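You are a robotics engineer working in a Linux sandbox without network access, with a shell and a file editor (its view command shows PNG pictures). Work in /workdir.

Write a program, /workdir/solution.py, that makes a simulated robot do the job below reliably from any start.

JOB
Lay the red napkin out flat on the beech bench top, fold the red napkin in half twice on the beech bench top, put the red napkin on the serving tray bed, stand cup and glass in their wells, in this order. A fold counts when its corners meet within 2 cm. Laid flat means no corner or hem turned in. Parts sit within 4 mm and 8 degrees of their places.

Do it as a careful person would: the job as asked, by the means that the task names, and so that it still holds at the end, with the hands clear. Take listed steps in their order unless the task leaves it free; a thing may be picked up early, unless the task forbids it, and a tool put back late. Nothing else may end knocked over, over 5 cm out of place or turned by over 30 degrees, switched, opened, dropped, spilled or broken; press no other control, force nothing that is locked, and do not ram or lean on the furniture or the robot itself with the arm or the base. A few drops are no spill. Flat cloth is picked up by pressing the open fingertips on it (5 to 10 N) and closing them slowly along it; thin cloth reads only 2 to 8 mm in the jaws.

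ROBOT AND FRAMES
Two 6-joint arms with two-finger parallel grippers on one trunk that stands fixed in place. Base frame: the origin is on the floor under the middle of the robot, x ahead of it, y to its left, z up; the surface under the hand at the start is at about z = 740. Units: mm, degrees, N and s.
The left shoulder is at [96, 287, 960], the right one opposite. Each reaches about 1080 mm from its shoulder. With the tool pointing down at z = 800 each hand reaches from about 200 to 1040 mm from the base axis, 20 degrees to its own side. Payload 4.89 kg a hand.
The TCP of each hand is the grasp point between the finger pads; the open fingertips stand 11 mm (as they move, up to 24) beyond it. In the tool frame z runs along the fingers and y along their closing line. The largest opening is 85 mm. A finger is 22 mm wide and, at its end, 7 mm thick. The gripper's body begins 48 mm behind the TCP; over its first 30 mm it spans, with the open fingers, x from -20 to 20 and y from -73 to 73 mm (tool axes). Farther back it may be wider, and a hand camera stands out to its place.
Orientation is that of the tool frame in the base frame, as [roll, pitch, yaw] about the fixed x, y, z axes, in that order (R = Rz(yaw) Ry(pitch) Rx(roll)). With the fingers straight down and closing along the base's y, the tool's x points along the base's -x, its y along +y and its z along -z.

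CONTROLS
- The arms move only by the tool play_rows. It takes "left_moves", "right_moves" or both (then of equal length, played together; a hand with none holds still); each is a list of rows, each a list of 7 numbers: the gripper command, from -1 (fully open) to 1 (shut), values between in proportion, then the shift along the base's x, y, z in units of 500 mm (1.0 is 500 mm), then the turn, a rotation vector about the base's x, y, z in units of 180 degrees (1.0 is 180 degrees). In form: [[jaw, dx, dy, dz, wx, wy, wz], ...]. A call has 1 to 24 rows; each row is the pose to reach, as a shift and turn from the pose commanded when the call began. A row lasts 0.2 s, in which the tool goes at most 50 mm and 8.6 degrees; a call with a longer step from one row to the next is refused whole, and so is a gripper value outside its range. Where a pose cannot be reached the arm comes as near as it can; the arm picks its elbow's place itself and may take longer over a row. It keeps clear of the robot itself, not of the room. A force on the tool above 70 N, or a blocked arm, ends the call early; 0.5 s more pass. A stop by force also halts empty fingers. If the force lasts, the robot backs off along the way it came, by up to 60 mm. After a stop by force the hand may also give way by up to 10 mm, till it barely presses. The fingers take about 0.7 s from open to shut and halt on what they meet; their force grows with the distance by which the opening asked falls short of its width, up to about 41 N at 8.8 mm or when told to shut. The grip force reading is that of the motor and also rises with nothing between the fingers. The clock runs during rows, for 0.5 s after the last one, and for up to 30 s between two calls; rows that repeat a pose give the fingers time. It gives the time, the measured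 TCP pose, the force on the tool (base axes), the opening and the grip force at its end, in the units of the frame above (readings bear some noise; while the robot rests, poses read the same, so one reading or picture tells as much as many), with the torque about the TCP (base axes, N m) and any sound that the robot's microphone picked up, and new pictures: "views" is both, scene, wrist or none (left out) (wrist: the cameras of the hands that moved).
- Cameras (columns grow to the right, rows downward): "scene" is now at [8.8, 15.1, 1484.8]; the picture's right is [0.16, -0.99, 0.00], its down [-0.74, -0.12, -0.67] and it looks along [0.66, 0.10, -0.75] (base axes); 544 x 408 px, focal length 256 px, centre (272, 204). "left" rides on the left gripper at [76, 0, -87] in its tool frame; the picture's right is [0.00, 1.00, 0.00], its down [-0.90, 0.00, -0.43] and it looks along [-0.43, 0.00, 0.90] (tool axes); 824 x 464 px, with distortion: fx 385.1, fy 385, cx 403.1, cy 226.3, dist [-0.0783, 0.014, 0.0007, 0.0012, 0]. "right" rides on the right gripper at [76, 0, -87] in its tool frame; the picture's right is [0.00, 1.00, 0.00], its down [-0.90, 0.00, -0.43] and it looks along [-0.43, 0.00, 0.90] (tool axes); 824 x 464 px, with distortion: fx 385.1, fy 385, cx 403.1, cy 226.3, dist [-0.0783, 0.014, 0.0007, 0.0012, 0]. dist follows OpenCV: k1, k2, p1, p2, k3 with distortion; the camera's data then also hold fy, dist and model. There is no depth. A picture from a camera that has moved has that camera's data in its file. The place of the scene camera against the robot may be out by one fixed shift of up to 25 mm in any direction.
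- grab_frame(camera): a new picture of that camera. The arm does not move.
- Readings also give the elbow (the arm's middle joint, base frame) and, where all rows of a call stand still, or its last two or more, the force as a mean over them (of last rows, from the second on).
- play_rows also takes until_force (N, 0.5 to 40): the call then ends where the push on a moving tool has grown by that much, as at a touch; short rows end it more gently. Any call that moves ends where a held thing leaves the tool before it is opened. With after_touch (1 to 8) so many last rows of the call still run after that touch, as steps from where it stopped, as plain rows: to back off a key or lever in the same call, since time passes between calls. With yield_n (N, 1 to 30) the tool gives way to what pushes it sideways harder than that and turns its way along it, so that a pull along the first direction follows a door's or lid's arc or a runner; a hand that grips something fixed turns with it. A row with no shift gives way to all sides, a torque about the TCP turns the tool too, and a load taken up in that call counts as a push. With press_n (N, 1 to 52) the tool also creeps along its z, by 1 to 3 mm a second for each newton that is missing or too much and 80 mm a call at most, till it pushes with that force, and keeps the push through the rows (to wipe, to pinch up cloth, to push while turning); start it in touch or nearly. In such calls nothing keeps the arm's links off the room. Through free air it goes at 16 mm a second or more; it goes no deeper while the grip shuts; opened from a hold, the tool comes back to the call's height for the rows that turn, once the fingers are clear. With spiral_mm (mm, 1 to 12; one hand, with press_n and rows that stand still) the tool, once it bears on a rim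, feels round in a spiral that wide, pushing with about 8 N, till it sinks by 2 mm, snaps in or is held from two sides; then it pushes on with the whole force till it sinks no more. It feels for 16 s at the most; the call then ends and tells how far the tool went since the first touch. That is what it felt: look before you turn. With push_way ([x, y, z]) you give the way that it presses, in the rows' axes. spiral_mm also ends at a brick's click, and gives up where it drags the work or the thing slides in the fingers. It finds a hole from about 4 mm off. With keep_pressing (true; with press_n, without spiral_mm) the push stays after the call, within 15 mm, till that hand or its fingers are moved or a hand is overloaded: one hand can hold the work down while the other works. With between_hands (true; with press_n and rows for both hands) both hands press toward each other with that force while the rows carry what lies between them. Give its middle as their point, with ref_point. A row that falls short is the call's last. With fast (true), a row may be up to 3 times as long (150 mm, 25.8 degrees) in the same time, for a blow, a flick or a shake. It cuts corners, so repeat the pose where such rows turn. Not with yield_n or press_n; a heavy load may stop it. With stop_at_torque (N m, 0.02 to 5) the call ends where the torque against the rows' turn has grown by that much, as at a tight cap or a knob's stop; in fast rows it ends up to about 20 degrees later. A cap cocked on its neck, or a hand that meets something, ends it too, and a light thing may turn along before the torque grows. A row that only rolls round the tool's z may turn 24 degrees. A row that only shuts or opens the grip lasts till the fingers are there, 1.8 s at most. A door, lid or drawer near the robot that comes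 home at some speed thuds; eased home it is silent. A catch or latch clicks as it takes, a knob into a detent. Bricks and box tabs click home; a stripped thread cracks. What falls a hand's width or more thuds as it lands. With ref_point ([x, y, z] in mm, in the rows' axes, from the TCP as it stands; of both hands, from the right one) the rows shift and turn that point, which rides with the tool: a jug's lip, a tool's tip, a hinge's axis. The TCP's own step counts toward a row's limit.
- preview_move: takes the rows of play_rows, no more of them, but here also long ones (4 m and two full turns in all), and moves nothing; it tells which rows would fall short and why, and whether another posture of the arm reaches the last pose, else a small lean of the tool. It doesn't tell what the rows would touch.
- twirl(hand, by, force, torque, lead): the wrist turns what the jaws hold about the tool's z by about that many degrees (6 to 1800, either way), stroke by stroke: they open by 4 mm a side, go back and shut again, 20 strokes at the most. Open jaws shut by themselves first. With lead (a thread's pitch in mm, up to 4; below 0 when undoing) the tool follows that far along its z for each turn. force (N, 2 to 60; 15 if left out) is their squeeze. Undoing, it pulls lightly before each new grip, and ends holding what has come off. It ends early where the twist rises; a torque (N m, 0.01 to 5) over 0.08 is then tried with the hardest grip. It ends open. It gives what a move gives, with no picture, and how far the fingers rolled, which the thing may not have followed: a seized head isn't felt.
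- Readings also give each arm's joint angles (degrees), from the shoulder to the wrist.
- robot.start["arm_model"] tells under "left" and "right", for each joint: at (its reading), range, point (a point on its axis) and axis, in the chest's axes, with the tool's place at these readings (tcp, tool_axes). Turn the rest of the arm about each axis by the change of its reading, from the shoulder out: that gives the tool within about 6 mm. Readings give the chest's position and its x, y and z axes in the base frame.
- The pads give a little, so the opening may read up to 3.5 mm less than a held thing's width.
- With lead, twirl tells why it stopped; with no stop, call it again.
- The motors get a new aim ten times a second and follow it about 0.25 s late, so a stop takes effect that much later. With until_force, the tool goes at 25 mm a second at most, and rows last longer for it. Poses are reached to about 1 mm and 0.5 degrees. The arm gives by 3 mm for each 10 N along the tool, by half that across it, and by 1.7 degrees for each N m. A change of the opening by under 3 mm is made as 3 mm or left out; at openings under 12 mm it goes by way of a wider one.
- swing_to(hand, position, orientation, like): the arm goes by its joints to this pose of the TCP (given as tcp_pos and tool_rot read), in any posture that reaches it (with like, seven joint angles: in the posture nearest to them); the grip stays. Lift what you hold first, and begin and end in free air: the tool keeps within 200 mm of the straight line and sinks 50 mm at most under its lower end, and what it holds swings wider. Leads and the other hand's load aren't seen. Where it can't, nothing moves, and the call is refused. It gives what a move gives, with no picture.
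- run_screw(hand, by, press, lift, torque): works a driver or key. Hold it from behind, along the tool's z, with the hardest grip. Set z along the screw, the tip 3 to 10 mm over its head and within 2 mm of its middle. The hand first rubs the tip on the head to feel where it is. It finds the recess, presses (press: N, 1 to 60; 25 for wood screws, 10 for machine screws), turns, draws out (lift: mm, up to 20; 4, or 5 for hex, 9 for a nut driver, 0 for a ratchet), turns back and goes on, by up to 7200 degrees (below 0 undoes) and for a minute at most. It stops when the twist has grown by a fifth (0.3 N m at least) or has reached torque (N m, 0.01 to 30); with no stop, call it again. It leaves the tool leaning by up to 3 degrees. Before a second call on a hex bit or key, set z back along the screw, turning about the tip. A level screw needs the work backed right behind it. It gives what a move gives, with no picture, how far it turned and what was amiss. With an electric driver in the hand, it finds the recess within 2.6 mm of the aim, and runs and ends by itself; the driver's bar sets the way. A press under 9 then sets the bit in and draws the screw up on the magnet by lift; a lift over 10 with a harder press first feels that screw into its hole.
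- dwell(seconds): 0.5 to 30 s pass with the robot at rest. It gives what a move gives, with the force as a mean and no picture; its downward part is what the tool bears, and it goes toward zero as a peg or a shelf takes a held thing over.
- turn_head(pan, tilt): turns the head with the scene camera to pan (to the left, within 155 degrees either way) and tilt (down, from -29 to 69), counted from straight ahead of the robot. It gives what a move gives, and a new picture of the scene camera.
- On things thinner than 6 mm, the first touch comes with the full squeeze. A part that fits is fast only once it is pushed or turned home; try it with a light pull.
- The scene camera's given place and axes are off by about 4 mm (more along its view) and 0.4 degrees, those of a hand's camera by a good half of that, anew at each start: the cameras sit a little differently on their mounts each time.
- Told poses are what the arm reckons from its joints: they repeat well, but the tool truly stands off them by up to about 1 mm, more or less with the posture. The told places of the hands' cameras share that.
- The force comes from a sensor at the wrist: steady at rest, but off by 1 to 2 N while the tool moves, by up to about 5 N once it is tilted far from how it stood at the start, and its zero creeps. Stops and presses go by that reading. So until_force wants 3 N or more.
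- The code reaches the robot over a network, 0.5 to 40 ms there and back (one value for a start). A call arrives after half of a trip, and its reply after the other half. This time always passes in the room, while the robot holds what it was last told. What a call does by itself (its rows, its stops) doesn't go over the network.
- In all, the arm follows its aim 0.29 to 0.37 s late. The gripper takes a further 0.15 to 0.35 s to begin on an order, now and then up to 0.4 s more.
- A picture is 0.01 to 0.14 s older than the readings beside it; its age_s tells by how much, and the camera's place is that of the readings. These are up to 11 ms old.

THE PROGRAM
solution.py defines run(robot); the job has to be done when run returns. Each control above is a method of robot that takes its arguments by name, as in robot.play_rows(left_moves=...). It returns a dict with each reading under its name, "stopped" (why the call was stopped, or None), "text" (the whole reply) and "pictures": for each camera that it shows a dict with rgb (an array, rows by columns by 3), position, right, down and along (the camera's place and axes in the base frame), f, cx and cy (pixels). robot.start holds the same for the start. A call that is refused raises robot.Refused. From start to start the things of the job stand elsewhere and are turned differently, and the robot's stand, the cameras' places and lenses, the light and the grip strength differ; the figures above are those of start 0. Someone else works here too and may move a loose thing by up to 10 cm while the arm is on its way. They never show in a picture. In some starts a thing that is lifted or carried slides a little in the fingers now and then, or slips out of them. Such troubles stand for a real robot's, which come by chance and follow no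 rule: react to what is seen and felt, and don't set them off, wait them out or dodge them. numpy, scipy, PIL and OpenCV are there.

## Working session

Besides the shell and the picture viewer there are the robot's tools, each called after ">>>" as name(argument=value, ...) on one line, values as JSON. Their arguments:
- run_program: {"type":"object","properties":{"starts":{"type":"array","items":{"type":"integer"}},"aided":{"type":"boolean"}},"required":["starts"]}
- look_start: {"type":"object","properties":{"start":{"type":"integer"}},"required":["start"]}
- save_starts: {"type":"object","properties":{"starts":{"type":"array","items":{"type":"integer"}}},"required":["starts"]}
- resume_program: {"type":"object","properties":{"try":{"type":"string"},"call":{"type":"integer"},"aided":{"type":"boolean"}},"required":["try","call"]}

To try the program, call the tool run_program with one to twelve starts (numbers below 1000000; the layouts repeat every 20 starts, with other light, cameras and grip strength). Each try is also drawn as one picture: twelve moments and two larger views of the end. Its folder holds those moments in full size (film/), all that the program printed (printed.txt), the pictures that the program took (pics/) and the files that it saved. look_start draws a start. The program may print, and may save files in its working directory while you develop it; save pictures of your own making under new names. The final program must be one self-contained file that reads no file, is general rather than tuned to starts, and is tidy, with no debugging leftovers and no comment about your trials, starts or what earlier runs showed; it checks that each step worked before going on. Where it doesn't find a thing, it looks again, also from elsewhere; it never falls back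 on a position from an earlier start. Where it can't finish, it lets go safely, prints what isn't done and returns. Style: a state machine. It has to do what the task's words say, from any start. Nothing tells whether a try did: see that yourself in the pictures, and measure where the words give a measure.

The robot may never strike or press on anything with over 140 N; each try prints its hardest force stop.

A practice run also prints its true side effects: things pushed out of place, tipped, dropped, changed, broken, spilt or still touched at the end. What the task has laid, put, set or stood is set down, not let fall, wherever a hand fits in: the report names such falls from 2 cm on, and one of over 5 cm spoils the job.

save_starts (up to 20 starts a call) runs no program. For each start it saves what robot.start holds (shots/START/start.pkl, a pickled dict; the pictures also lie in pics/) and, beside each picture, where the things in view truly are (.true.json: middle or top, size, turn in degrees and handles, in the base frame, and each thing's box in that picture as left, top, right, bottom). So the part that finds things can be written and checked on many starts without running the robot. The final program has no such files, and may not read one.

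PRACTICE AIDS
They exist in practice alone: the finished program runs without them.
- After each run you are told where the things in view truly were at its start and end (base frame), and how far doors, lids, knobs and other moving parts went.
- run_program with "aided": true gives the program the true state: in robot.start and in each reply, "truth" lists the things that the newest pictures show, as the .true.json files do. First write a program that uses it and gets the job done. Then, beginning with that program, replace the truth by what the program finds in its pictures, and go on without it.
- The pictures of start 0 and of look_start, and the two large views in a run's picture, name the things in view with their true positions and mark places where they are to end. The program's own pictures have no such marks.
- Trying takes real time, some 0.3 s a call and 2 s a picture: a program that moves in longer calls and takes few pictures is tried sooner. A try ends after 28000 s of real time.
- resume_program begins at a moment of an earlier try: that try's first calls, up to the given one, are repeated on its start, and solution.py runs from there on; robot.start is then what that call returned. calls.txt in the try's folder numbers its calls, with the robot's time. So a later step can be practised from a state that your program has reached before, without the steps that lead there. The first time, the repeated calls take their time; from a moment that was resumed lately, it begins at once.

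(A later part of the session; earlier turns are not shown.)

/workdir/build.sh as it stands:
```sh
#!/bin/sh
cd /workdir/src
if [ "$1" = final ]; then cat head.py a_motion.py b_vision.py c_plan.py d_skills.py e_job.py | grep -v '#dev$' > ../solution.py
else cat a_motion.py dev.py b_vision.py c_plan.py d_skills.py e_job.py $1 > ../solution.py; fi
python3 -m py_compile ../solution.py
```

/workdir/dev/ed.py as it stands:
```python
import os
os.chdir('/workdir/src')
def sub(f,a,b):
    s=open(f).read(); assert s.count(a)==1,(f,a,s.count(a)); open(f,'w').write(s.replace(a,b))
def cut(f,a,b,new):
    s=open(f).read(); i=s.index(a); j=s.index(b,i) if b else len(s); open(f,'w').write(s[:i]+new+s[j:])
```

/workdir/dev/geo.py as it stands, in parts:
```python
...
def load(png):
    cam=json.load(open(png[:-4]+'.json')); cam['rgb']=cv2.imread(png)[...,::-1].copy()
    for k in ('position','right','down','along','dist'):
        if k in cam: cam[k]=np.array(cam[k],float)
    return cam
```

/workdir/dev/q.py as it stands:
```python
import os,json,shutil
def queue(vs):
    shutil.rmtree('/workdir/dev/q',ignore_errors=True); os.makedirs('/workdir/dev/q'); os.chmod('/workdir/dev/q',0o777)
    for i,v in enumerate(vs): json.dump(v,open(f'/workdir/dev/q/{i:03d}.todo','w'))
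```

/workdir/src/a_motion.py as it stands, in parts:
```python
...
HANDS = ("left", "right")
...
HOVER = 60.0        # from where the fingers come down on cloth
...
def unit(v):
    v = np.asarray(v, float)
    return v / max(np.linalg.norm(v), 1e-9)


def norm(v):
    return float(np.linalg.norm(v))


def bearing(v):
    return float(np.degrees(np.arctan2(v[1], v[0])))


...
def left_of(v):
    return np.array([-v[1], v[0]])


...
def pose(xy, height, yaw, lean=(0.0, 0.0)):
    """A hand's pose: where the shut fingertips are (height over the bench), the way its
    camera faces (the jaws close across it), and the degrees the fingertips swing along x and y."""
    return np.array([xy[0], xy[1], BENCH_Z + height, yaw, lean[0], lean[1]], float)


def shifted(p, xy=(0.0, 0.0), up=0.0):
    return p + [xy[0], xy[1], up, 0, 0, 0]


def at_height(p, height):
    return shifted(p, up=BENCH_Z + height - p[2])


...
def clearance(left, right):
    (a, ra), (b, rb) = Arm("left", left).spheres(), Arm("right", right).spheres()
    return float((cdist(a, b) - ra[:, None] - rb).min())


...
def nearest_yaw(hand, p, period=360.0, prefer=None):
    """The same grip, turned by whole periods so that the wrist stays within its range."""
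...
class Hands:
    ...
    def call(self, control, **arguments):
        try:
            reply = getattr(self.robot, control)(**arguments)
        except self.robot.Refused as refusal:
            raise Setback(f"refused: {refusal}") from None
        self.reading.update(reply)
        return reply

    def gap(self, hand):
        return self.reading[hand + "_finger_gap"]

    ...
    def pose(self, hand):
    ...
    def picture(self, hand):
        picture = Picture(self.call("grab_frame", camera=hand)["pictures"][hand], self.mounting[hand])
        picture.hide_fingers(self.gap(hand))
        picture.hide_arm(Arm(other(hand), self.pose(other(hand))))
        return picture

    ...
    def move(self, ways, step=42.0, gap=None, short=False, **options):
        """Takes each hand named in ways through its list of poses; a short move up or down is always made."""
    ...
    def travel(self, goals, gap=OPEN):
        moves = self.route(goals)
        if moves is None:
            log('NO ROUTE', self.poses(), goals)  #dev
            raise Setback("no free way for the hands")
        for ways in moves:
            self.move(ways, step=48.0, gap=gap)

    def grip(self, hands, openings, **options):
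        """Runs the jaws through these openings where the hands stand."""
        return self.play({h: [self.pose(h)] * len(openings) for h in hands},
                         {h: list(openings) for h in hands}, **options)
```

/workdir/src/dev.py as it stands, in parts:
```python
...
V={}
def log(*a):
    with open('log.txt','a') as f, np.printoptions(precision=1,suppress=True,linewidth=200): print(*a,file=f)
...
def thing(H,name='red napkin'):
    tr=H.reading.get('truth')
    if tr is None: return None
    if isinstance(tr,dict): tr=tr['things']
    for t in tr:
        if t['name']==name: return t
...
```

```bash
cd /workdir/src; tail -n 30 x_f1.py x_f2.py x_f3.py x_f4.py x_f5.py x_f6.py x_k1.py x_k2.py | cut -c1-260; grep -h "^layout" ../runs/072_start{1,4,5,11}/log.txt | cut -c1-200;  grep -h "^tray" ../runs/072_start{1,4,5,11}/log.txt | cut -c1-200
```

```text
==> x_f1.py <==
def run(robot):
    v=variant(); H=Hands(robot); oc=truth(H,'start')[:,:2]
    far,near,u=spots_of((oc[1]+oc[2])/2,(oc[0]+oc[3])/2,14); d=left_of(u)*v['d1']
    far=far+d*v['bias1']; near=near+d*v['bias1']
    sp={'left':pose(far,0,bearing(u)),'right':pose(near,0,bearing(u))}
    H.move({'right':[pose(near-[0,100],250,0)]}); go(H,sp)
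    pinch(H,sp,50,9)
    oc=lay(H,HANDS,d,v,110)[:,:2]
    A=(oc[1]+oc[2])/2; B=(oc[0]+oc[3])/2; M=(A+B)/2; u=unit(A-B); d=left_of(u)*v['d1']
    a,b=M+d*172,M
    if a[1]<b[1]: a,b=b,a
    a,b,w=spots_of(a,b,v.get('in2',16)); e=u*v['d2']; a=a+e*v['bias2']; b=b+e*v['bias2']
    sp={'left':pose(a,0,bearing(-w)),'right':pose(b,0,bearing(w))}
    H.move({'left':[pose(a+[0,150],150,-45)],'right':[pose(b-[0,150],150,45)]}); go(H,sp)
    pinch(H,sp,v['gap2'],10)
    oc=lay(H,HANDS,e,v,110)[:,:2]
    H.move({'left':[pose([550,450],250,0)],'right':[pose(oc.mean(0)+e*87,230,0,(-20,0))]},gap=85,views='wrist')

==> x_f2.py <==
def run(robot):
    v=variant(); H=Hands(robot); oc=truth(H,'start')[:,:2]
    A=(oc[1]+oc[2])/2; B=(oc[0]+oc[3])/2; M=(A+B)/2; u=unit(A-B); d=left_of(u)
    M=M+u*v.get('off',0)
    a,b=M+d*(176-v['ina']),M+d*v['inb']; w=d; e=u*v['d2']
    sp={'left':pose(a,0,bearing(-w),-w*v.get('apart',0)),'right':pose(b,0,bearing(w),w*v.get('apart',0))}
    H.move({'left':[pose(a+[0,150],150,-45)],'right':[pose(b-[0,150],150,45)]}); go(H,sp)
    pinch(H,sp,v['gap2'],v.get('force',10),dg=v.get('dg',15))
    H.call('grab_frame',camera='left'); H.call('grab_frame',camera='right')
    oc=lay(H,HANDS,e,v,v.get('back',110))[:,:2]
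    H.move({'left':[pose([550,450],250,0)],'right':[pose(oc.mean(0)+e*87,230,0,(-20,0))]},gap=85,views='wrist')

==> x_f3.py <==
def run(robot):
    v=variant(); H=Hands(robot); oc=truth(H,'start')[:,:2]
    far,near,u=spots_of((oc[1]+oc[2])/2,(oc[0]+oc[3])/2,14); d=left_of(u)*v['d1']
    sp={'left':pose(far,0,bearing(u)),'right':pose(near,0,bearing(u))}
    H.move({'right':[pose(near-[0,100],250,0)]}); go(H,sp)
    pinch(H,sp,44,9)
    oc=lay(H,HANDS,d,v,110)[:,:2]
    H.move({'left':[pose([550,520],250,0)],'right':[pose(oc.mean(0)+d*40,260,0,(-10,0))]},gap=85,views='wrist')

==> x_f4.py <==
def quad(H,tag):
    oc=truth(H,tag); d=lambda i,j: round(norm(oc[i]-oc[j]))
    log('    sides',d(0,1),d(1,2),d(2,3),d(3,0),'diag',d(0,2),d(1,3)); return oc[:,:2]
def run(robot):
    v=variant(); H=Hands(robot); oc=quad(H,'start')
    H.move({'right':[pose([500,-200],250,0)]})
    for pull in v['pulls']:
        a,b,u=spots_of(oc[1],oc[3],28)
        sp={'left':pose(a,0,bearing(u)),'right':pose(b,0,bearing(u))}
        go(H,sp,60); H.move({h:[at_height(p,4)] for h,p in sp.items()},gap=0)
        H.grip(HANDS,[0]*5,press_n=4); P=H.poses()
        H.move({'left':[shifted(P['left'],u*pull/2)],'right':[shifted(P['right'],-u*pull/2)]},step=2,press_n=4); show(H,'pulled'); quad(H,'held')
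        H.move({h:[at_height(H.pose(h),60)] for h in HANDS}); oc=quad(H,'free')
    far,near,u=spots_of((oc[1]+oc[2])/2,(oc[0]+oc[3])/2,14); d=left_of(u)*v['d1']
    sp={'left':pose(far,0,bearing(u)),'right':pose(near,0,bearing(u))}
    go(H,sp)
    pinch(H,sp,44,9)
    oc=lay(H,HANDS,d,v,110)[:,:2]
    H.move({'left':[pose([550,520],250,0)],'right':[pose(oc.mean(0)+d*40,260,0,(-10,0))]},gap=85,views='wrist')

==> x_f5.py <==
def run(robot):
    v=variant(); H=Hands(robot); P=H.poses(); u=unit(P['left'][:2]-P['right'][:2]); d=left_of(u)
    oc=lay(H,HANDS,d,v,110)[:,:2]
    H.move({'left':[pose([550,520],250,0)],'right':[pose(oc.mean(0)+d*87+[40,0],260,0,(-10,0))]},gap=85,views='wrist')

==> x_f6.py <==
def short(op): return 13.0*(op/85.0)**2.4
def run(robot):
    v=variant(); H=Hands(robot); oc=truth(H,'start')[:,:2]
    A=(oc[1]+oc[2])/2; B=(oc[0]+oc[3])/2; M=(A+B)/2; u=unit(A-B); d=left_of(u)
    M=M+u*v.get('off',0); op=v['gap2']
    a,b=M+d*(176-v['ina']),M+d*v['inb']; w=d; e=u*v['d2']
    sp={'left':pose(a,0,bearing(-w),-w*v['la']),'right':pose(b,0,bearing(w),w*v['lb'])}
    sp={'left':pose(a,0,bearing(-w),-w*v['la']),'right':pose(b,0,bearing(-w),w*v['lb'])} if v.get('flip') else sp
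    sp={h:nearest_yaw(h,p) for h,p in sp.items()}; log(sp)
    H.move({'left':[pose(a+[0,150],150,sp['left'][3]/2)],'right':[pose(b-[0,150],150,sp['right'][3]/2)]}); go(H,sp,100)
    def at(h,o,z):
        p=sp[h]; lean=norm(p[4:]); q=at_height(p,z+11*np.sin(np.radians(lean))); q[:2]+=tool_axes(p)[:2,2]*short(o); q[2]+=tool_axes(p)[2,2]*short(op); return q
    H.move({h:[at(h,op,45),at(h,op,7)] for h in HANDS},gap=op); show(H,'low')
    ops=[op]*6+list(np.arange(op,11,-10)[1:])+[0]*5
    H.play({h:[at(h,o,7) for o in ops] for h in HANDS},{h:ops for h in HANDS},press_n=v.get('force',10),push_way=[0,0,-1]); show(H,'pinched')
    H.call('grab_frame',camera='left'); H.call('grab_frame',camera='right')
    oc=lay(H,HANDS,e,v,v.get('back',110))[:,:2]
    H.move({'left':[pose([550,450],250,0)],'right':[pose(oc.mean(0)+e*87,230,0,(-10,0))]},gap=85,views='wrist')

==> x_k1.py <==
def experiment(E,H):
    E.oc('start'); relay_far(E); E.shot('re'); fold1(E); E.shot('f1'); look(E,380,1.0)

==> x_k2.py <==
def experiment(E,H):
    E.oc('start'); fold2(E); wide_shot(E,'f2')
layout [ 286. -394.] [1070.  790.] [538. 294.] 118 [ 419.5 -236.5] [ 412. -316.] [ 688.2 -232.5] [ 596. -134.]
layout [ 286. -394.] [1070.  790.] [534. 306.] 118 [ 432.1 -230.1] [ 412.7 -319.7] [ 690.  -233.3] [ 596. -124.]
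layout [ 286. -394.] [1070.  790.] [534. 306.] 118 [ 476.5 -223. ] [ 412.7 -319.7] [ 689.7 -233.2] [ 596. -124.]
layout [ 438. -298.] [1226.  890.] [674. 478.] 252 [562.5 -32.5] [ 624. -196.] [ 841.2 -124.4] [638.   2.]
layout [ 382. -346.] [1170.  850.] [686. 374.] 264 [482.5 -68.5] [ 535.  -266.5] [ 780. -206.] [602. -26.]
layout [ 286. -442.] [1078.  750.] [558. 234.] 170 [ 331.  -203.5] [ 446.5 -353.5] [ 701.  -302.9] [ 596. -142.]
layout [ 286. -442.] [1078.  750.] [558. 230.] 170 [406. 488.] [556. 488.] [ 610.2 -144. ] [ 596. -142.]
tray [535.1 296.5] -242.9 [array([429.3, 376. ]), array([532.4, 428.9])]
tray [675.6 481.9] -106.8 [array([696.1, 351.4]), array([586.4, 384.5])]
tray [686.6 371.6] -95.7 [array([733.5, 247.3]), array([616. , 259.1])]
tray [558.7 241.3] -191.8 [array([430.3, 208.4]), array([454.2, 323. ])]
```

```bash
cd /workdir/src; cat x_z1.py x_p1.py x_p2.py x_m1.py | cut -c1-300; cd ../runs; for d in 05[5-9]* 06*; do echo "== $d $(head -1 $d/log.txt | cut -c1-200)"; grep "^Q\|^R\|^pinched" $d/log.txt | tail -4 | cut -c1-190; done
```

```text
def run(robot):
    v=variant(); H=Hands(robot); oc=truth(H,'start')[:,:2]; op=v['op']; c=op/2+v['tail']
    A=(oc[1]+oc[2])/2; B=(oc[0]+oc[3])/2; u=unit(A-B); d=left_of(u)
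    b=B+u*c+d*v['w']; a=B+u*(c+4)+d*(172-18)
    sp={'left':pose(a,0,bearing(-d)),'right':pose(b,0,bearing(d))}
    H.move({'left':[pose(a+[0,150],150,-45)],'right':[pose(b-[0,150],150,45)]}); go(H,sp)
    pinch(H,sp,op,10); truth(H,'pinched')
    L=353-c-op/2; P=H.poses()
    def way(pts,step=25,**k): H.move({h:[within_reach(h,shifted(at_height(P[h],z),u*s)) for s,z in pts] for h in HANDS},step=step,**k)
    way([(80,120),(200,L+30),(-20,L+30)],30); H.call('dwell',seconds=1.5); truth(H,'hang'); log('gaps',[H.gap(h) for h in HANDS])
    half=(L+v['tail'])/2
    way([(10,L+10),(100,L-40),(210,L-half-15)]); o=truth(H,'lower')[:,:2]
    s2=((o[1]+o[2])/2-P['right'][:2])@u+v['tail']
    way([(s2+half-v['tail'],L-half-8),(s2+0.5*(L-half),0.68*(L-half)),(s2,v['hover'])],20); o=truth(H,'hover',True)[:,:2]; H.picture('right'); H.picture('left')
    Q=H.poses(); tgt=(o[1]+o[2])/2; e=tgt+u*v['tail']+d*v['w']-Q['right'][:2]; log('corr',e)
    H.move({h:[shifted(Q[h],e),at_height(shifted(Q[h],e),10)] for h in HANDS},step=6)
    H.grip(HANDS,[0]*5,press_n=v['press']); truth(H,'pressed'); H.picture('right'); Q=H.poses()
    ops=list(np.arange(12,op+v.get('more',0),8))+[op+v.get('more',0)]*3
    H.play({h:[shifted(Q[h],u*o_/2) for o_ in ([0]+ops)[:-1]] for h in HANDS},{h:ops for h in HANDS},press_n=v['press']); truth(H,'wiped'); H.picture('right')
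    H.move({h:[shifted(H.pose(h),up=70)] for h in HANDS},step=15); oc=truth(H,'off')[:,:2]; H.picture('right')
    H.move({'left':[pose([550,450],250,0)],'right':[pose(oc.mean(0)+u*87,230,0,(-10,0))]},gap=85); H.picture('right')
def run(robot):
    v=variant(); H=Hands(robot); oc=truth(H,'start')[:,:2]
    A=(oc[1]+oc[2])/2; B=(oc[0]+oc[3])/2; M=(A+B)/2; u=unit(A-B); d=left_of(u)
    H.move({'left':[pose([650,450],200,0)]})
    for t in v['tests']:
        p=pose(M+d*t['inset']+u*t.get('x',0),0,bearing(d),d*t.get('pitch',0)); g=t['gap']
        go(H,{'right':p},80)
        H.move({'right':[at_height(p,4)]},gap=g)
        H.grip(['right'],[g]*6,press_n=t['force'],views='wrist'); show(H,'pressed')
        for gs in t['gs']:
            H.grip(['right'],gs,press_n=t['force'],views='wrist'); show(H,'closing')
        H.move({'right':[at_height(p,45)]},views='wrist'); show(H,'up')
        H.move({'right':[at_height(p,5)]})
        H.grip(['right'],[0,0,0,0,20,40,g,g],press_n=5)
        H.move({'right':[at_height(p,80)]},views='wrist'); truth(H,'after')
def run(robot):
    v=variant(); H=Hands(robot); oc=truth(H,'start')[:,:2]
    A=(oc[1]+oc[2])/2; B=(oc[0]+oc[3])/2; M=(A+B)/2; u=unit(A-B); d=left_of(u)
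    H.move({'left':[pose([650,450],200,0)]})
    for t in v['tests']:
        p=pose(oc[3]+d*t['at'][1]+u*t['at'][0],0,bearing(d)); s=u*t['by'][0]+d*t['by'][1]
        go(H,{'right':p},40)
        H.move({'right':[at_height(p,6)]},gap=0)
        if t['force']:
            H.grip(['right'],[0]*6,press_n=t['force']); show(H,'pressed')
            H.move({'right':[shifted(H.pose('right'),s)]},step=3,press_n=t['force']); show(H,'slid')
        else:
            H.move({'right':[at_height(p,t['z'])]*2}); show(H,'low')
            H.move({'right':[shifted(at_height(p,t['z']),s)]},step=3); show(H,'slid')
        H.move({'right':[at_height(H.pose('right'),40)]}); o=truth(H,str(t))[:,:2]; log('   moved',(o-oc).tolist()); oc=o

def setup(robot, low, high, tray):
    V.update(variant())
    J=Job(robot); b=Bench.__new__(Bench); b.low,b.high=np.array(low,float),np.array(high,float)
    J.layout=Layout(b,Tray(tray[:2],tray[2]),()); return J,J.hands
def oc(H):
    H.call('grab_frame',camera='scene'); return np.array(thing(H)['own_corners'],float)
def closeup(J,xy,tag,hand,yaws,h=170,ahead=0):
    for yaw in yaws:
        p=nearest_yaw(hand,looking_down(xy-h*np.tan(np.radians(ahead))*heading(yaw),h,yaw,12-ahead))
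        J.hands.travel({hand:p},gap=85); P=J.hands.picture(hand); u,v=P.project(np.r_[xy,745]).astype(int)
        im=np.pad(P.rgb,((100,100),(100,100),(0,0)))[v:v+200,u:u+200,::-1]; cv2.imwrite(f'c_{tag}_{int(yaw)}.png',cv2.resize(im,None,fx=2,fy=2,interpolation=cv2.INTER_CUBIC))
def run(robot):
    J,H=setup(robot,(435,-295),(1225,895),(673,481,253))
    C=oc(H); print(C.tolist()); k=1
    out=unit(C[k,:2]-C[(k+2)%4,:2]); tip=C[(k+2)%4,:2]+495*out
    H.travel({'right':Hands.REST['right']})
    if V.get('look'):
        closeup(J,C[k,:2],'a','left',[45,-45,135],h=150,ahead=30)
    for z,press in V['sweeps']:
        yaw=bearing(out)+90
        a=nearest_yaw('left',pose(tip-50*out,z,yaw),180)
        if press:
            hold=nearest_yaw('right',pose(tip-230*out,4,yaw),180)
            H.travel({'left':at_height(a,40),'right':at_height(hold,40)},gap=0)
            H.move({'right':[hold]},step=20); H.grip(['right'],[0]*5,press_n=8,keep_pressing=True)
        else: H.travel({'left':at_height(a,40)},gap=0)
        H.move({'left':[a]},step=20)
        if press:
            H.grip(['left'],[0]*4,press_n=press); a=H.pose('left')
            H.move({'left':[shifted(a,62*out)]},step=6,press_n=press)
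        else: H.move({'left':[shifted(a,62*out)]},step=6)
        print('end',H.force('left'),height_of(H.pose('left')).round(1),oc(H)[k])
        H.move({h:[at_height(p,60)] for h,p in H.poses().items() if height_of(p)<50})
        print(z,press,oc(H).tolist())
        closeup(J,tip-10*out,f'b{z}_{press}','left',[45],h=150,ahead=30)
== 055_start4 variant {'pulls': [[1, 3, 4, 0], [1, 3, 7, 10]]}
Q held t 263.2 [[783, -175, 1], [788, 159, 16], [456, 170, 1], [435, -187, 1]] sides 334 333 358 348 diag 475 495 top 16.0 open 0.95
Q free t 264.3 [[786, -169, 3], [788, 159, 16], [459, 173, 1], [455, -176, 1]] sides 328 330 349 331 diag 473 473 top 16.0 open 0.93
Q held t 279.1 [[778, -153, 1], [806, 177, 18], [480, 161, 1], [437, -191, 1]] sides 332 327 355 343 diag 433 521 top 18.0 open 0.85
Q free t 290.7 [[796, -146, 1], [809, 179, 16], [482, 175, 1], [475, -155, 1]] sides 326 327 330 321 diag 449 473 top 16.0 open 0.87
== 056_start9 variant {'layout': [[334, -394], [1126, 794], [593, 517, 202]], 'at': [60, 30, 6], 'pat': {'z': 0.5}}
Q start t 171.5 [[683, 71, 4], [674, 66, 4], [667, 57, 6], [671, 64, 1]] sides 10 12 9 14 diag 21 5 top 23.0 open 0.27
== 057_start4 variant {}
Q start t 290.7 [[796, -146, 1], [809, 179, 16], [482, 175, 1], [475, -155, 1]] sides 326 327 330 321 diag 449 473 top 16.0 open 0.87
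== 058_start4 variant {'L': 25, 'tilt': 25, 'g': 64, 'deep': 18, 'arc': [[3, 12], [12, 24]], 'back': 35, 'end': 12}
Q start t 249.3 [[793, -184, 1], [779, 149, 16], [450, 180, 1], [454, -176, 1]] sides 334 331 356 339 diag 500 460 top 16.0 open 0.99
Q edge t 261.8 [[750, -188, 1], [740, 145, 16], [425, 180, -17], [429, -175, -21]] sides 333 319 355 322 diag 491 448 top 16.0 open 0.94
Q gripped t 270.3 [[750, -188, 1], [740, 145, 16], [432, 179, 4], [421, -166, -22]] sides 333 310 346 331 diag 486 447 top 16.0 open 0.93
== 059_start4 variant {}
Q held t 274.6 [[797, -183, 1], [790, 163, 18], [443, 183, 0], [448, -178, 1]] sides 346 348 361 349 diag 509 483 top 18.0 open 0.99
Q free t 275.7 [[796, -182, 1], [790, 163, 18], [447, 181, 1], [448, -178, 1]] sides 345 344 359 348 diag 504 483 top 18.0 open 0.99
Q held t 284.6 [[792, -177, 1], [797, 169, 18], [451, 176, 1], [438, -185, 1]] sides 346 346 361 354 diag 491 504 top 18.0 open 0.99
Q free t 285.6 [[794, -173, 1], [797, 170, 17], [453, 178, 1], [451, -177, 1]] sides 343 344 355 343 diag 489 490 top 17.0 open 0.97
== 060_start4 variant {'side': 42, 'inset': 12, 'op': 40, 'close': 'across'}
Q pinched t 261.2 [[779, -184, 1], [766, 149, 16], [446, 174, 1], [454, -173, 1]] sides 334 321 347 325 diag 489 449 top 16.0 open 0.94
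Q hang t 266.6 [[834, -177, 36], [845, 153, 48], [818, 180, 357], [821, -165, 357]] sides 330 311 345 321 diag 480 444 top 375.0 open 0.08
Q laid t 271.7 [[791, -180, 6], [774, 154, 16], [452, 176, 3], [458, -172, 3]] sides 335 323 348 333 diag 492 454 top 19.0 open 0.95
Q off t 274.2 [[791, -180, 6], [774, 154, 16], [443, 178, 1], [450, -176, 1]] sides 335 332 354 341 diag 499 463 top 16.0 open 0.99
== 061_start4 variant {'side': 42, 'inset': 24, 'op': 44, 'close': 'across'}
Q pinched t 261.8 [[779, -185, 1], [765, 149, 16], [462, 158, 27], [457, -171, 1]] sides 335 303 330 322 diag 468 444 top 31.0 open 0.91
Q hang t 268.1 [[858, -175, 59], [873, 158, 82], [829, 164, 385], [819, -155, 340]] sides 334 306 322 284 diag 471 409 top 390.0 open 0.12
Q laid t 273.2 [[773, -191, 5], [767, 144, 16], [463, 157, 32], [446, -158, 1]] sides 335 305 317 329 diag 467 441 top 36.0 open 0.88
Q off t 277.2 [[771, -192, 4], [765, 143, 16], [452, 157, 34], [441, -160, 1]] sides 335 314 319 332 diag 474 444 top 40.0 open 0.9
== 062_start4 variant {'side': 13, 'inset': 13, 'op': 38, 'close': 'diag'}
pinched t 261.8 | l [462.8, 166.7, 741.2, -44.5, 0.1, 0.1] F[0.6, -0.6, 4.0] gap 1.9 ff 23.6 | r [467.3, -162.4, 741.1, 45.3, -0.1, 0.3] F[0.5, 0.2, 4.0] gap 0.0 ff 12.9
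== 063_start4 variant {'side': 36, 'inset': 14, 'op': 40, 'close': 'along'}
Q pinched t 263.1 [[790, -183, 1], [766, 151, 16], [447, 158, 0], [449, -157, 1]] sides 335 319 315 342 diag 484 442 top 16.0 open 0.93
Q hang t 268.4 [[837, -165, 22], [851, 166, 45], [798, 168, 356], [824, -160, 345]] sides 332 315 329 323 diag 473 444 top 375.0 open 0.09
Q laid t 273.5 [[793, -178, 5], [770, 156, 16], [433, 167, 3], [453, -167, 1]] sides 335 337 335 340 diag 499 453 top 20.0 open 0.95
Q off t 275.9 [[793, -178, 5], [770, 156, 16], [434, 168, 1], [451, -175, 1]] sides 335 337 343 342 diag 499 460 top 16.0 open 0.98
== 064_start4 variant {}
Q F1 below t 307.4 [[409, -190, -99], [438, 140, -90], [427, 179, -101], [403, -178, -103]] sides 331 42 358 14 diag 369 320 top 69.0 open 0.1
Q F1 laid t 310.9 [[496, -190, 4], [487, 160, 1], [490, 179, 1], [494, -179, 9]] sides 350 19 358 12 diag 369 339 top 20.0 open 0.5
Q F1 off t 313.4 [[496, -190, 4], [488, 161, 1], [491, 179, 1], [494, -179, 9]] sides 351 18 358 12 diag 369 340 top 15.0 open 0.52
R F1 [ 11.  18. 340. 351. 358. 369.] 
== 065_start4 variant {}
Q start t 318.9 [[496, -190, 4], [488, 161, 1], [491, 179, 1], [494, -179, 9]] sides 351 18 358 12 diag 369 340 top 15.0 open 0.52
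== 066_start4 variant {'t2': 0}
Q start t 318.9 [[496, -190, 4], [488, 161, 1], [491, 179, 1], [494, -179, 9]] sides 351 18 358 12 diag 369 340 top 15.0 open 0.52
== 067_start4 variant {'op2': 64, 'inh': 30}
Q start t 318.9 [[496, -190, 4], [488, 161, 1], [491, 179, 1], [494, -179, 9]] sides 351 18 358 12 diag 369 340 top 15.0 open 0.52
== 068_start4 variant {}
Q F2 below t 348.8 [[413, -91, -106], [417, -96, -82], [409, -103, -87], [416, -90, -89]] sides 25 12 15 17 diag 23 9 top 90.0 open 0.07
Q F2 laid t 353.0 [[504, -89, 1], [520, -96, 1], [515, -101, 4], [518, -93, 1]] sides 17 8 9 15 diag 17 4 top 44.0 open 0.24
Q F2 off t 355.5 [[508, -93, 1], [524, -100, 1], [519, -104, 3], [522, -97, 1]] sides 17 7 8 15 diag 16 4 top 26.0 open 0.26
R F2 [ 4.  6.  8. 15. 16. 17.] [[-10, 6], [6, -2], [1, -6], [4, 2]]
== 069_start4 variant {'t2': 0}
Q F2 below t 349.1 [[417, -64, -109], [431, -83, -71], [419, -85, -89], [421, -60, -94]] sides 45 22 26 16 diag 29 34 top 84.0 open 0.07
Q F2 laid t 352.8 [[508, -68, 2], [532, -95, 1], [515, -93, 1], [525, -71, 1]] sides 36 17 24 17 diag 26 25 top 38.0 open 0.24
Q F2 off t 355.3 [[509, -68, 2], [534, -95, 1], [516, -94, 1], [526, -71, 1]] sides 37 18 25 17 diag 27 25 top 29.0 open 0.28
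R F2 [17. 18. 25. 25. 27. 37.] [[-12, 14], [13, -13], [-5, -12], [5, 11]]
```

```bash
cd /workdir/runs; for f in $(grep -l "wiped" */log.txt */printed.txt 2>/dev/null); do echo "== $f"; cut -c1-200 $f | tail -14; done | head -90; python3 - <<'E'
import json,glob
f=sorted(glob.glob('/workdir/shots/0/*.true.json')+glob.glob('/workdir/shots/0/pics/*.true.json'))[0]
d=json.load(open(f)); d=d['things'] if isinstance(d,dict) else d
for t in d:
    if 'napkin' in t['name'] or 'tray' in t['name']: print(t)
E
```

```text
== 047_start9/log.txt
variant {'op': 64, 'tail': 12, 'w': 22, 'hover': 30, 'press': 4}
T start t 132.3 [[483, 44, 741], [842, 73, 743], [845, 69, 743], [493, 38, 743]] open 0.52 top 755.0 pairs [  5.   11.8 362.9]
pinched t 148.4 | l [523.6, 198.4, 741.9, -85.5, 0.0, -0.1] F[0.9, -1.1, 8.4] gap 3.2 ff 11.0 | r [530.9, 67.4, 742.7, 94.9, 0.2, 0.4] F[0.1, 1.5, 10.5] gap 3.5 ff 14.0
T pinched t 148.4 [[506, 47, 740], [813, 61, 741], [815, 57, 742], [518, 40, 741]] open 0.45 top 769.0 pairs [  4.6  13.9 309.2]
T hang t 155.3 [[501, 44, 1015], [511, 35, 757], [512, 19, 764], [498, 39, 1032]] open 0.05 top 1069.0 pairs [ 17.5  18.  275.3]
gaps [3.2, 3.2]
T lower t 158.8 [[730, 64, 830], [542, 45, 743], [557, 25, 750], [728, 59, 847]] open 0.33 top 884.0 pairs [ 17.8  26.  213.6]
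T hover t 161.9 [[559, 49, 744], [537, 45, 741], [555, 24, 747], [547, 43, 760]] open 0.24 top 797.0 pairs [20.9 21.6 28.3]
corr [ -2.7 -12. ]
T pressed t 165.7 [[582, 49, 743], [536, 43, 741], [555, 23, 746], [543, 32, 742]] open 0.24 top 775.0 pairs [13.1 15.5 46.4]
T wiped t 168.8 [[589, 48, 742], [542, 44, 740], [560, 23, 742], [545, 34, 741]] open 0.25 top 771.0 pairs [10.5 18.6 47.2]
T off t 170.6 [[590, 48, 743], [543, 43, 741], [561, 22, 745], [529, 26, 741]] open 0.26 top 773.0 pairs [22.  27.9 64.9]
{'name': 'red napkin', 'centre': [870.0, -134.0, 747.0], 'corners': [[765.0, -39.0, 754.0], [822.0, -251.0, 755.0], [1035.0, -146.0, 745.0], [1031.0, -73.0, 744.0]], 'top_z': 779.0, 'own_corners': [[835.0, -13.0, 741.0], [916.0, -180.0, 755.0], [885.0, -89.0, 754.0], [999.0, -137.0, 749.0]], 'lies_open': 0.36, 'box': [-28, 225, 66, 393]}
{'name': 'serving tray bed', 'top': [738.0, 444.0, 746.0], 'size': [234.0, 230.0], 'yaw': -144.0}
{'name': 'serving tray', 'centre': [763.0, 410.0, 747.0], 'size': [250.0, 330.0, 14.0], 'yaw': -144.0, 'tilt': 0, 'foot_top_z': [740.0, 754.0], 'box': [192, 33, 562, 365]}
```

```bash
cd /workdir/src; cat > x_n.py <<'E'
def rel(E,tag,mid):
    H=E.hands; H.call('grab_frame',camera='scene'); n=thing(H)
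    if n is None: log('R',tag,'unseen'); return
    oc=np.array(n['own_corners'],float); D=cdist(oc,oc)
    log('R',tag,(oc-[mid[0],mid[1],740]).astype(int).tolist(),'max',D.max().round(),'gaps',[H.gap(h) for h in HANDS],'Fz',[H.reading[h+'_force'][2] for h in HANDS],'M',[H.reading[h+'_moment'][0] for h in HANDS])
def close(E,names,op,f,mid):
    H=E.hands; cs=V.get('cs')
    closing=list(np.arange(op-cs,11,-cs)) if cs else [*np.arange(op-5,44,-5),*np.arange(min(op-10,42),11,-10)]
    if V.get('steps'):
        H.grip(names,[op]*5,press_n=f); rel(E,'pressed',mid)
        for part in np.array_split(closing,V['steps']):
            H.grip(names,list(part),press_n=f); rel(E,'closing',mid); [H.picture(h) for h in names]
        H.grip(names,[V.get('ask',0)]*5,press_n=f)
    else: H.grip(names,[op]*5+closing+[V.get('ask',0)]*5,press_n=f)
def experiment(E,H):
    spine,hems=np.array(V['line'],float); u=unit(hems-spine); w=left_of(u); mid=(spine+hems)/2
    a=spine+V.get('ins',18)*u+V.get('offs',0)*w; b=hems-V.get('inh',40)*u+V.get('offh',0)*w
    ll,lr=V.get('lean',(11,11)); op=V.get('op',76); f=V.get('f',5)
    g={'left':nearest_yaw('left',pose(a,0,bearing(u),ll*u),prefer=-170),'right':nearest_yaw('right',pose(b,0,bearing(-u),-lr*u))}
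    log('clear',clearance(*g.values()))
    H.travel({h:at_height(p,HOVER) for h,p in g.items()},gap=op)
    for names in V.get('order',[HANDS]):
        H.move({h:[at_height(g[h],5+0.15*norm(g[h][4:]))] for h in names},step=25.0,short=True)
        close(E,names,op,f,mid)
        if len(names)==1 and V.get('raise') and names==V['order'][0]:
            H.move({h:[shifted(H.pose(h),up=V['raise'])] for h in names},step=10,short=True)
    rel(E,'pinched',mid); [H.picture(h) for h in HANDS]
    H.move({h:[at_height(g[h],100),at_height(g[h],210)] for h in HANDS},step=35.0,short=True)
    H.call('dwell',seconds=1.0); rel(E,'hang',mid)
E
cd ..; ./build.sh "x_r.py x_n.py"; cd dev; cat > rr.sh <<'E'
#!/bin/sh
# rr.sh first last : result lines of resumed runs
for i in $(seq $1 $2); do for d in /workdir/runs/$(printf %03d $i)_start*; do echo "== $(basename $d) $(head -1 $d/log.txt | sed 's/.layout.: \[\[[^]]*\], \[[^]]*\], \[[^]]*\]\],\?//; s/.line.: \[\[[^]]*\], \[[^]]*\]\],\?//' | cut -c9-200)"; grep "^R\|SETBACK\|^clear" $d/log.txt | cut -c1-220; done; done
E
chmod +x rr.sh; cat > st.py <<'E'
from q import queue
S5=dict(layout=[[382,-346],[1170,850],[686.6,371.6,264]],line=[[609.1,-16.7],[431.1,-16.3]])
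def Q(base,*vs): queue([{**base,**v} for v in vs])
E
python3 -c "
from st import *
Q(S5,dict(steps=4),dict(op=81,f=10),dict(op=52,f=8),dict(lean=[22,0],f=8,op=81))"
```

```text
(no output)
```

>>> resume_program(try="072_start5", call=127, aided=true)

```text
start 5: the program ran to its end; ended at 290 s after 27 calls; force stops 0; side effects: et napkin is still touched; picture: runs/073_start5/film.png
truly, at the start (base frame, mm): red napkin middle [772.0, -211.0, 748.0], its own corners [[718.0, -84.0, 741.0], [820.0, -265.0, 754.0], [783.0, -164.0, 754.0], [899.0, -204.0, 749.0]], 36% lying open; beech bench top top [780.0, 250.0, 740.0], turned 90.0 degrees; serving tray bed top [693.0, 411.0, 746.0], turned 174.0 degrees; serving tray middle [689.0, 369.0, 747.0], turned 174.0 degrees; orange demitasse cup middle [476.0, -78.0, 767.0], turned -5.0 degrees; small water glass middle [536.0, -266.0, 778.0], turned 125.0 degrees; almond cookie box middle [485.0, -420.0, 759.0], turned -3.0 degrees; sugar cube box middle [608.0, -470.0, 755.0], turned -87.0 degrees; shipping label middle [725.0, -475.0, 815.0], turned -90.0 degrees; ground coffee pack middle [485.0, -515.0, 760.0], turned 2.0 degrees
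truly, at the end (base frame, mm): red napkin middle [530.0, -14.0, 879.0], its own corners [[461.0, -14.0, 782.0], [457.0, -6.0, 797.0], [456.0, -21.0, 782.0], [464.0, -16.0, 779.0]], 7% lying open; beech bench top top [780.0, 250.0, 740.0], turned 90.0 degrees; serving tray bed top [693.0, 411.0, 746.0], turned 174.0 degrees; serving tray middle [689.0, 369.0, 747.0], turned 174.0 degrees
truly, parts that move: brown carton left wall turns from 90 (shut) to 0 (open) degrees: 2 at the start, 2 to 2 on the way, 2 at the end; brown carton left bottom flap turns from 90 (shut) to 0 (open) degrees: 0 at the start, 0 to 0 on the way, 0 at the end; brown carton left top flap turns from 90 (shut) to 0 (open) degrees: 0 at the start, 0 to 0 on the way, 0 at the end; brown carton front bottom flap turns from 90 (shut) to 0 (open) degrees: 0 at the start, 0 to 0 on the way, 0 at the end
```

>>> resume_program(try="072_start5", call=127, aided=true)

```text
start 5: the program ran to its end; ended at 282 s after 9 calls; force stops 0; side effects: et napkin is still touched; picture: runs/074_start5/film.png
truly, at the start (base frame, mm): red napkin middle [772.0, -211.0, 748.0], its own corners [[718.0, -84.0, 741.0], [820.0, -265.0, 754.0], [783.0, -164.0, 754.0], [899.0, -204.0, 749.0]], 36% lying open; beech bench top top [780.0, 250.0, 740.0], turned 90.0 degrees; serving tray bed top [693.0, 411.0, 746.0], turned 174.0 degrees; serving tray middle [689.0, 369.0, 747.0], turned 174.0 degrees; orange demitasse cup middle [476.0, -78.0, 767.0], turned -5.0 degrees; small water glass middle [536.0, -266.0, 778.0], turned 125.0 degrees; almond cookie box middle [485.0, -420.0, 759.0], turned -3.0 degrees; sugar cube box middle [608.0, -470.0, 755.0], turned -87.0 degrees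; shipping label middle [725.0, -475.0, 815.0], turned -90.0 degrees; ground coffee pack middle [485.0, -515.0, 760.0], turned 2.0 degrees
truly, at the end (base frame, mm): red napkin middle [525.0, -19.0, 888.0], its own corners [[437.0, -18.0, 798.0], [435.0, -12.0, 816.0], [448.0, -21.0, 802.0], [463.0, -21.0, 794.0]], 6% lying open; beech bench top top [780.0, 250.0, 740.0], turned 90.0 degrees; serving tray bed top [693.0, 411.0, 746.0], turned 174.0 degrees; serving tray middle [689.0, 369.0, 747.0], turned 174.0 degrees
```

>>> resume_program(try="072_start5", call=127, aided=true)

```text
start 5: the program ran to its end; ended at 280 s after 9 calls; force stops 0; side effects: et napkin is still touched; picture: runs/075_start5/film.png
truly, at the start (base frame, mm): red napkin middle [772.0, -211.0, 748.0], its own corners [[718.0, -84.0, 741.0], [820.0, -265.0, 754.0], [783.0, -164.0, 754.0], [899.0, -204.0, 749.0]], 36% lying open; beech bench top top [780.0, 250.0, 740.0], turned 90.0 degrees; serving tray bed top [693.0, 411.0, 746.0], turned 174.0 degrees; serving tray middle [689.0, 369.0, 747.0], turned 174.0 degrees; orange demitasse cup middle [476.0, -78.0, 767.0], turned -5.0 degrees; small water glass middle [536.0, -266.0, 778.0], turned 125.0 degrees; almond cookie box middle [485.0, -420.0, 759.0], turned -3.0 degrees; sugar cube box middle [608.0, -470.0, 755.0], turned -87.0 degrees; shipping label middle [725.0, -475.0, 815.0], turned -90.0 degrees; ground coffee pack middle [485.0, -515.0, 760.0], turned 2.0 degrees
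truly, at the end (base frame, mm): red napkin middle [546.0, -15.0, 866.0], its own corners [[562.0, 24.0, 741.0], [449.0, -17.0, 801.0], [463.0, -12.0, 785.0], [546.0, -40.0, 741.0]], 10% lying open; beech bench top top [780.0, 250.0, 740.0], turned 90.0 degrees; serving tray bed top [693.0, 411.0, 746.0], turned 174.0 degrees; serving tray middle [689.0, 369.0, 747.0], turned 174.0 degrees
```

>>> resume_program(try="072_start5", call=127, aided=true)

```text
start 5: the program ran to its end; ended at 285 s after 9 calls; force stops 0; side effects: et napkin is still touched; picture: runs/076_start5/film.png
truly, at the start (base frame, mm): red napkin middle [772.0, -211.0, 748.0], its own corners [[718.0, -84.0, 741.0], [820.0, -265.0, 754.0], [783.0, -164.0, 754.0], [899.0, -204.0, 749.0]], 36% lying open; beech bench top top [780.0, 250.0, 740.0], turned 90.0 degrees; serving tray bed top [693.0, 411.0, 746.0], turned 174.0 degrees; serving tray middle [689.0, 369.0, 747.0], turned 174.0 degrees; orange demitasse cup middle [476.0, -78.0, 767.0], turned -5.0 degrees; small water glass middle [536.0, -266.0, 778.0], turned 125.0 degrees; almond cookie box middle [485.0, -420.0, 759.0], turned -3.0 degrees; sugar cube box middle [608.0, -470.0, 755.0], turned -87.0 degrees; shipping label middle [725.0, -475.0, 815.0], turned -90.0 degrees; ground coffee pack middle [485.0, -515.0, 760.0], turned 2.0 degrees
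truly, at the end (base frame, mm): red napkin middle [526.0, -14.0, 882.0], its own corners [[462.0, -17.0, 773.0], [455.0, -10.0, 799.0], [443.0, -17.0, 798.0], [452.0, -21.0, 796.0]], 7% lying open; beech bench top top [780.0, 250.0, 740.0], turned 90.0 degrees; serving tray bed top [693.0, 411.0, 746.0], turned 174.0 degrees; serving tray middle [689.0, 369.0, 747.0], turned 174.0 degrees; small water glass middle [441.0, 614.0, 778.0], turned -174.0 degrees
```

```bash
/workdir/dev/rr.sh 73 76
```

```text
== 073_start5 {  'steps': 4}
clear 37.39231391201879
R pressed [[-81, 181, 1], [-81, 172, 3], [-80, -180, 1], [-81, -172, 1]] max 362.0 gaps [76.8, 75.9] Fz [0.9, 1.4] M [-0.03, -0.1]
R closing [[-80, 180, 1], [-80, 171, 3], [-80, -178, 1], [-81, -170, 1]] max 359.0 gaps [61.2, 61.2] Fz [6.6, 6.1] M [0.09, -0.09]
R closing [[-78, 173, 1], [-78, 164, 3], [-79, -170, 1], [-81, -162, 1]] max 344.0 gaps [45.6, 45.9] Fz [7.3, 6.9] M [-0.01, -0.1]
R closing [[-78, 165, 1], [-79, 156, 3], [-80, -163, 1], [-81, -155, 1]] max 329.0 gaps [30.9, 31.2] Fz [5.3, 5.0] M [0.08, -0.07]
R closing [[-75, 161, 1], [-76, 152, 2], [-81, -154, 1], [-80, -148, 1]] max 316.0 gaps [12.9, 13.2] Fz [5.9, 7.1] M [-0.04, -0.1]
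R pinched [[-68, 162, 1], [-69, 152, 2], [-78, -153, 1], [-77, -148, 1]] max 316.0 gaps [5.1, 10.8] Fz [3.5, 8.0] M [0.06, -0.12]
R hang [[-59, 2, 42], [-63, 10, 57], [-64, -4, 42], [-56, 0, 39]] max 22.0 gaps [2.7, 10.5] Fz [0.2, 0.6] M [-0.05, -0.06]
== 074_start5 {  'op': 81, 'f': 10}
clear 37.39231391201879
R pinched [[-77, 148, 1], [-79, 132, 2], [-75, -142, 1], [-74, -137, 1]] max 291.0 gaps [2.7, 3.9] Fz [11.0, 9.5] M [-0.1, -0.08]
R hang [[-83, 0, 58], [-85, 4, 76], [-72, -4, 62], [-57, -4, 54]] max 37.0 gaps [2.7, 3.9] Fz [0.6, 0.3] M [-0.02, -0.1]
== 075_start5 {  'op': 52, 'f': 8}
clear 37.39231391201879
R pinched [[-80, 162, 1], [-81, 150, 2], [-66, -161, 1], [-68, -154, 1]] max 324.0 gaps [7.2, 9.9] Fz [8.0, 10.0] M [-0.01, -0.07]
R hang [[41, 40, 1], [-71, 0, 61], [-57, 4, 45], [25, -23, 1]] max 134.0 gaps [3.3, 9.6] Fz [0.3, -0.3] M [-0.02, -0.15]
== 076_start5 {  'lean': [22, 0], 'f': 8, 'op': 81}
clear 34.96247320656539
R pinched [[-65, 160, 1], [-72, 142, 2], [-78, -148, 1], [-75, -147, 1]] max 309.0 gaps [3.9, 4.5] Fz [7.9, 10.4] M [0.0, -0.14]
R hang [[-58, 0, 33], [-65, 5, 59], [-77, 0, 58], [-68, -5, 56]] max 31.0 gaps [3.3, 2.4] Fz [0.5, 0.7] M [-0.11, -0.03]
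```

```bash
cd /workdir/dev; PYTHONPATH=. python3 - <<'E'
from ed import *
sub('x_n.py',"""        close(E,names,op,f,mid)
""","""        for o1,o2 in V.get('gather',[]):
            H.grip(names,[o1]*5+list(np.linspace(o1,o2,5)[1:])+[o2],press_n=f)
            H.move({h:[shifted(H.pose(h),up=12)] for h in names},short=True)
            H.grip(names,[op]*2); rel(E,'gathered',mid); H.picture('right')
            H.move({h:[at_height(g[h],3+0.15*norm(g[h][4:]))] for h in names},step=25.0,short=True)
        close(E,names,op,f,mid)
""")
sub('x_n.py',"""        H.grip(names,[V.get('ask',0)]*5,press_n=f)
    else:""","""        H.grip(names,[V.get('ask',0)]*5,press_n=f)
    elif V.get('free'):
        H.grip(names,[op]*5+closing,press_n=f)
        H.move({h:[shifted(H.pose(h),up=V['free'])] for h in names},short=True); H.grip(names,[0]*3)
    else:""")
E
cd ..; ./build.sh "x_r.py x_n.py"; cd dev; python3 -c "
from st import *
Q(S5,dict(op=84,gather=[[84,48]],f=6,cs=9),dict(op=81,f=28,cs=10),dict(op=84,f=6,free=4,cs=9))"
```

```text
(no output)
```

>>> resume_program(try="072_start5", call=127, aided=true)

```text
start 5: the program ran to its end; ended at 275 s after 4 calls; force stops 0; side effects: et napkin is still touched; picture: runs/077_start5/film.png
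truly, at the start (base frame, mm): red napkin middle [772.0, -211.0, 748.0], its own corners [[718.0, -84.0, 741.0], [820.0, -265.0, 754.0], [783.0, -164.0, 754.0], [899.0, -204.0, 749.0]], 36% lying open; beech bench top top [780.0, 250.0, 740.0], turned 90.0 degrees; serving tray bed top [693.0, 411.0, 746.0], turned 174.0 degrees; serving tray middle [689.0, 369.0, 747.0], turned 174.0 degrees; orange demitasse cup middle [476.0, -78.0, 767.0], turned -5.0 degrees; small water glass middle [536.0, -266.0, 778.0], turned 125.0 degrees; almond cookie box middle [485.0, -420.0, 759.0], turned -3.0 degrees; sugar cube box middle [608.0, -470.0, 755.0], turned -87.0 degrees; shipping label middle [725.0, -475.0, 815.0], turned -90.0 degrees; ground coffee pack middle [485.0, -515.0, 760.0], turned 2.0 degrees
truly, at the end (base frame, mm): red napkin middle [525.0, -19.0, 743.0], its own corners [[440.0, 157.0, 741.0], [439.0, 148.0, 743.0], [446.0, -189.0, 741.0], [445.0, -182.0, 741.0]], 49% lying open; serving tray middle [689.0, 369.0, 747.0], turned 174.0 degrees; small water glass middle [441.0, 614.0, 778.0], turned -174.0 degrees; almond cookie box middle [485.0, -420.0, 759.0], turned -3.0 degrees
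```

>>> resume_program(try="072_start5", call=127, aided=true)

```text
start 5: the program ran to its end; ended at 299 s after 7 calls; force stops 0; side effects: none; picture: runs/078_start5/film.png
truly, at the start (base frame, mm): red napkin middle [772.0, -211.0, 748.0], its own corners [[718.0, -84.0, 741.0], [820.0, -265.0, 754.0], [783.0, -164.0, 754.0], [899.0, -204.0, 749.0]], 36% lying open; beech bench top top [780.0, 250.0, 740.0], turned 90.0 degrees; serving tray bed top [693.0, 411.0, 746.0], turned 174.0 degrees; serving tray middle [689.0, 369.0, 747.0], turned 174.0 degrees; orange demitasse cup middle [476.0, -78.0, 767.0], turned -5.0 degrees; small water glass middle [536.0, -266.0, 778.0], turned 125.0 degrees; almond cookie box middle [485.0, -420.0, 759.0], turned -3.0 degrees; sugar cube box middle [608.0, -470.0, 755.0], turned -87.0 degrees; shipping label middle [725.0, -475.0, 815.0], turned -90.0 degrees; ground coffee pack middle [485.0, -515.0, 760.0], turned 2.0 degrees
truly, at the end (base frame, mm): red napkin middle [522.0, -17.0, 744.0], its own corners [[435.0, 132.0, 741.0], [435.0, 123.0, 743.0], [441.0, -166.0, 741.0], [441.0, -157.0, 741.0]], 42% lying open; serving tray middle [689.0, 369.0, 747.0], turned 174.0 degrees; small water glass middle [441.0, 614.0, 778.0], turned -174.0 degrees; almond cookie box middle [485.0, -420.0, 759.0], turned -3.0 degrees
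```

>>> resume_program(try="072_start5", call=127, aided=true)

```text
start 5: the program ran to its end; ended at 288 s after 11 calls; force stops 0; side effects: et napkin is still touched; picture: runs/079_start5/film.png
truly, at the start (base frame, mm): red napkin middle [772.0, -211.0, 748.0], its own corners [[718.0, -84.0, 741.0], [820.0, -265.0, 754.0], [783.0, -164.0, 754.0], [899.0, -204.0, 749.0]], 36% lying open; beech bench top top [780.0, 250.0, 740.0], turned 90.0 degrees; serving tray bed top [693.0, 411.0, 746.0], turned 174.0 degrees; serving tray middle [689.0, 369.0, 747.0], turned 174.0 degrees; orange demitasse cup middle [476.0, -78.0, 767.0], turned -5.0 degrees; small water glass middle [536.0, -266.0, 778.0], turned 125.0 degrees; almond cookie box middle [485.0, -420.0, 759.0], turned -3.0 degrees; sugar cube box middle [608.0, -470.0, 755.0], turned -87.0 degrees; shipping label middle [725.0, -475.0, 815.0], turned -90.0 degrees; ground coffee pack middle [485.0, -515.0, 760.0], turned 2.0 degrees
truly, at the end (base frame, mm): red napkin middle [527.0, -17.0, 883.0], its own corners [[450.0, -18.0, 786.0], [447.0, -8.0, 803.0], [440.0, -16.0, 802.0], [467.0, -20.0, 784.0]], 6% lying open; beech bench top top [780.0, 250.0, 740.0], turned 90.0 degrees; serving tray bed top [693.0, 411.0, 746.0], turned 174.0 degrees; serving tray middle [689.0, 369.0, 747.0], turned 174.0 degrees
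```

```bash
/workdir/dev/rr.sh 77 79; cd /workdir/runs; python3 - <<'E'
import cv2,glob,numpy as np
fs=[f for f in sorted(glob.glob('073_start5/pics/*right.png'))][-5:]+[f for f in sorted(glob.glob('077_start5/pics/*right.png'))][-2:]+[f for f in sorted(glob.glob('077_start5/pics/*left.png'))][-1:]
ims=[cv2.imread(f)[150:464,200:610] for f in fs]
cv2.imwrite('/workdir/dev/m.png',np.vstack([np.hstack(ims[:4]),np.hstack(ims[4:])]))
E
```

```text
== 077_start5 {  'op': 84, 'gather': [[84, 48]], 'f': 6, 'cs': 9}
clear 37.39231391201879
SETBACK stopped: stopped in row 1 (left hand): the held thing left the tool; the commanded pose is now the measured one END
== 078_start5 {  'op': 81, 'f': 28, 'cs': 10}
clear 37.39231391201879
R pinched [[-78, 147, 1], [-79, 138, 3], [-79, -144, 1], [-80, -136, 1]] max 292.0 gaps [87.9, 87.9] Fz [30.3, 21.4] M [-0.01, -0.17]
SETBACK stopped: stopped in row 4 (right hand): the held thing left the tool; the commanded pose is now the measured one END
== 079_start5 {  'op': 84, 'f': 6, 'free': 4, 'cs': 9}
clear 37.39231391201879
R pinched [[-64, 159, 1], [-67, 147, 3], [-78, -148, 1], [-67, -151, 2]] max 311.0 gaps [3.6, 3.3] Fz [1.6, 1.6] M [-0.02, -0.09]
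R hang [[-70, -2, 46], [-73, 8, 63], [-80, 0, 62], [-53, -3, 44]] max 33.0 gaps [3.3, 2.7] Fz [0.1, 0.2] M [-0.07, -0.03]Traceback (most recent call last):
  File "<stdin>", line 4, in <module>
    return _nx.concatenate(arrs, 0, dtype=dtype, casting=casting)
           ~~~~~~~~~~~~~~~^^^^^^^^^^^^^^^^^^^^^^^^^^^^^^^^^^^^^^^
ValueError: all the input array dimensions except for the concatenation axis must match exactly, but along dimension 1, the array at index 0 has size 1640 and the array at index 1 has size 820
```

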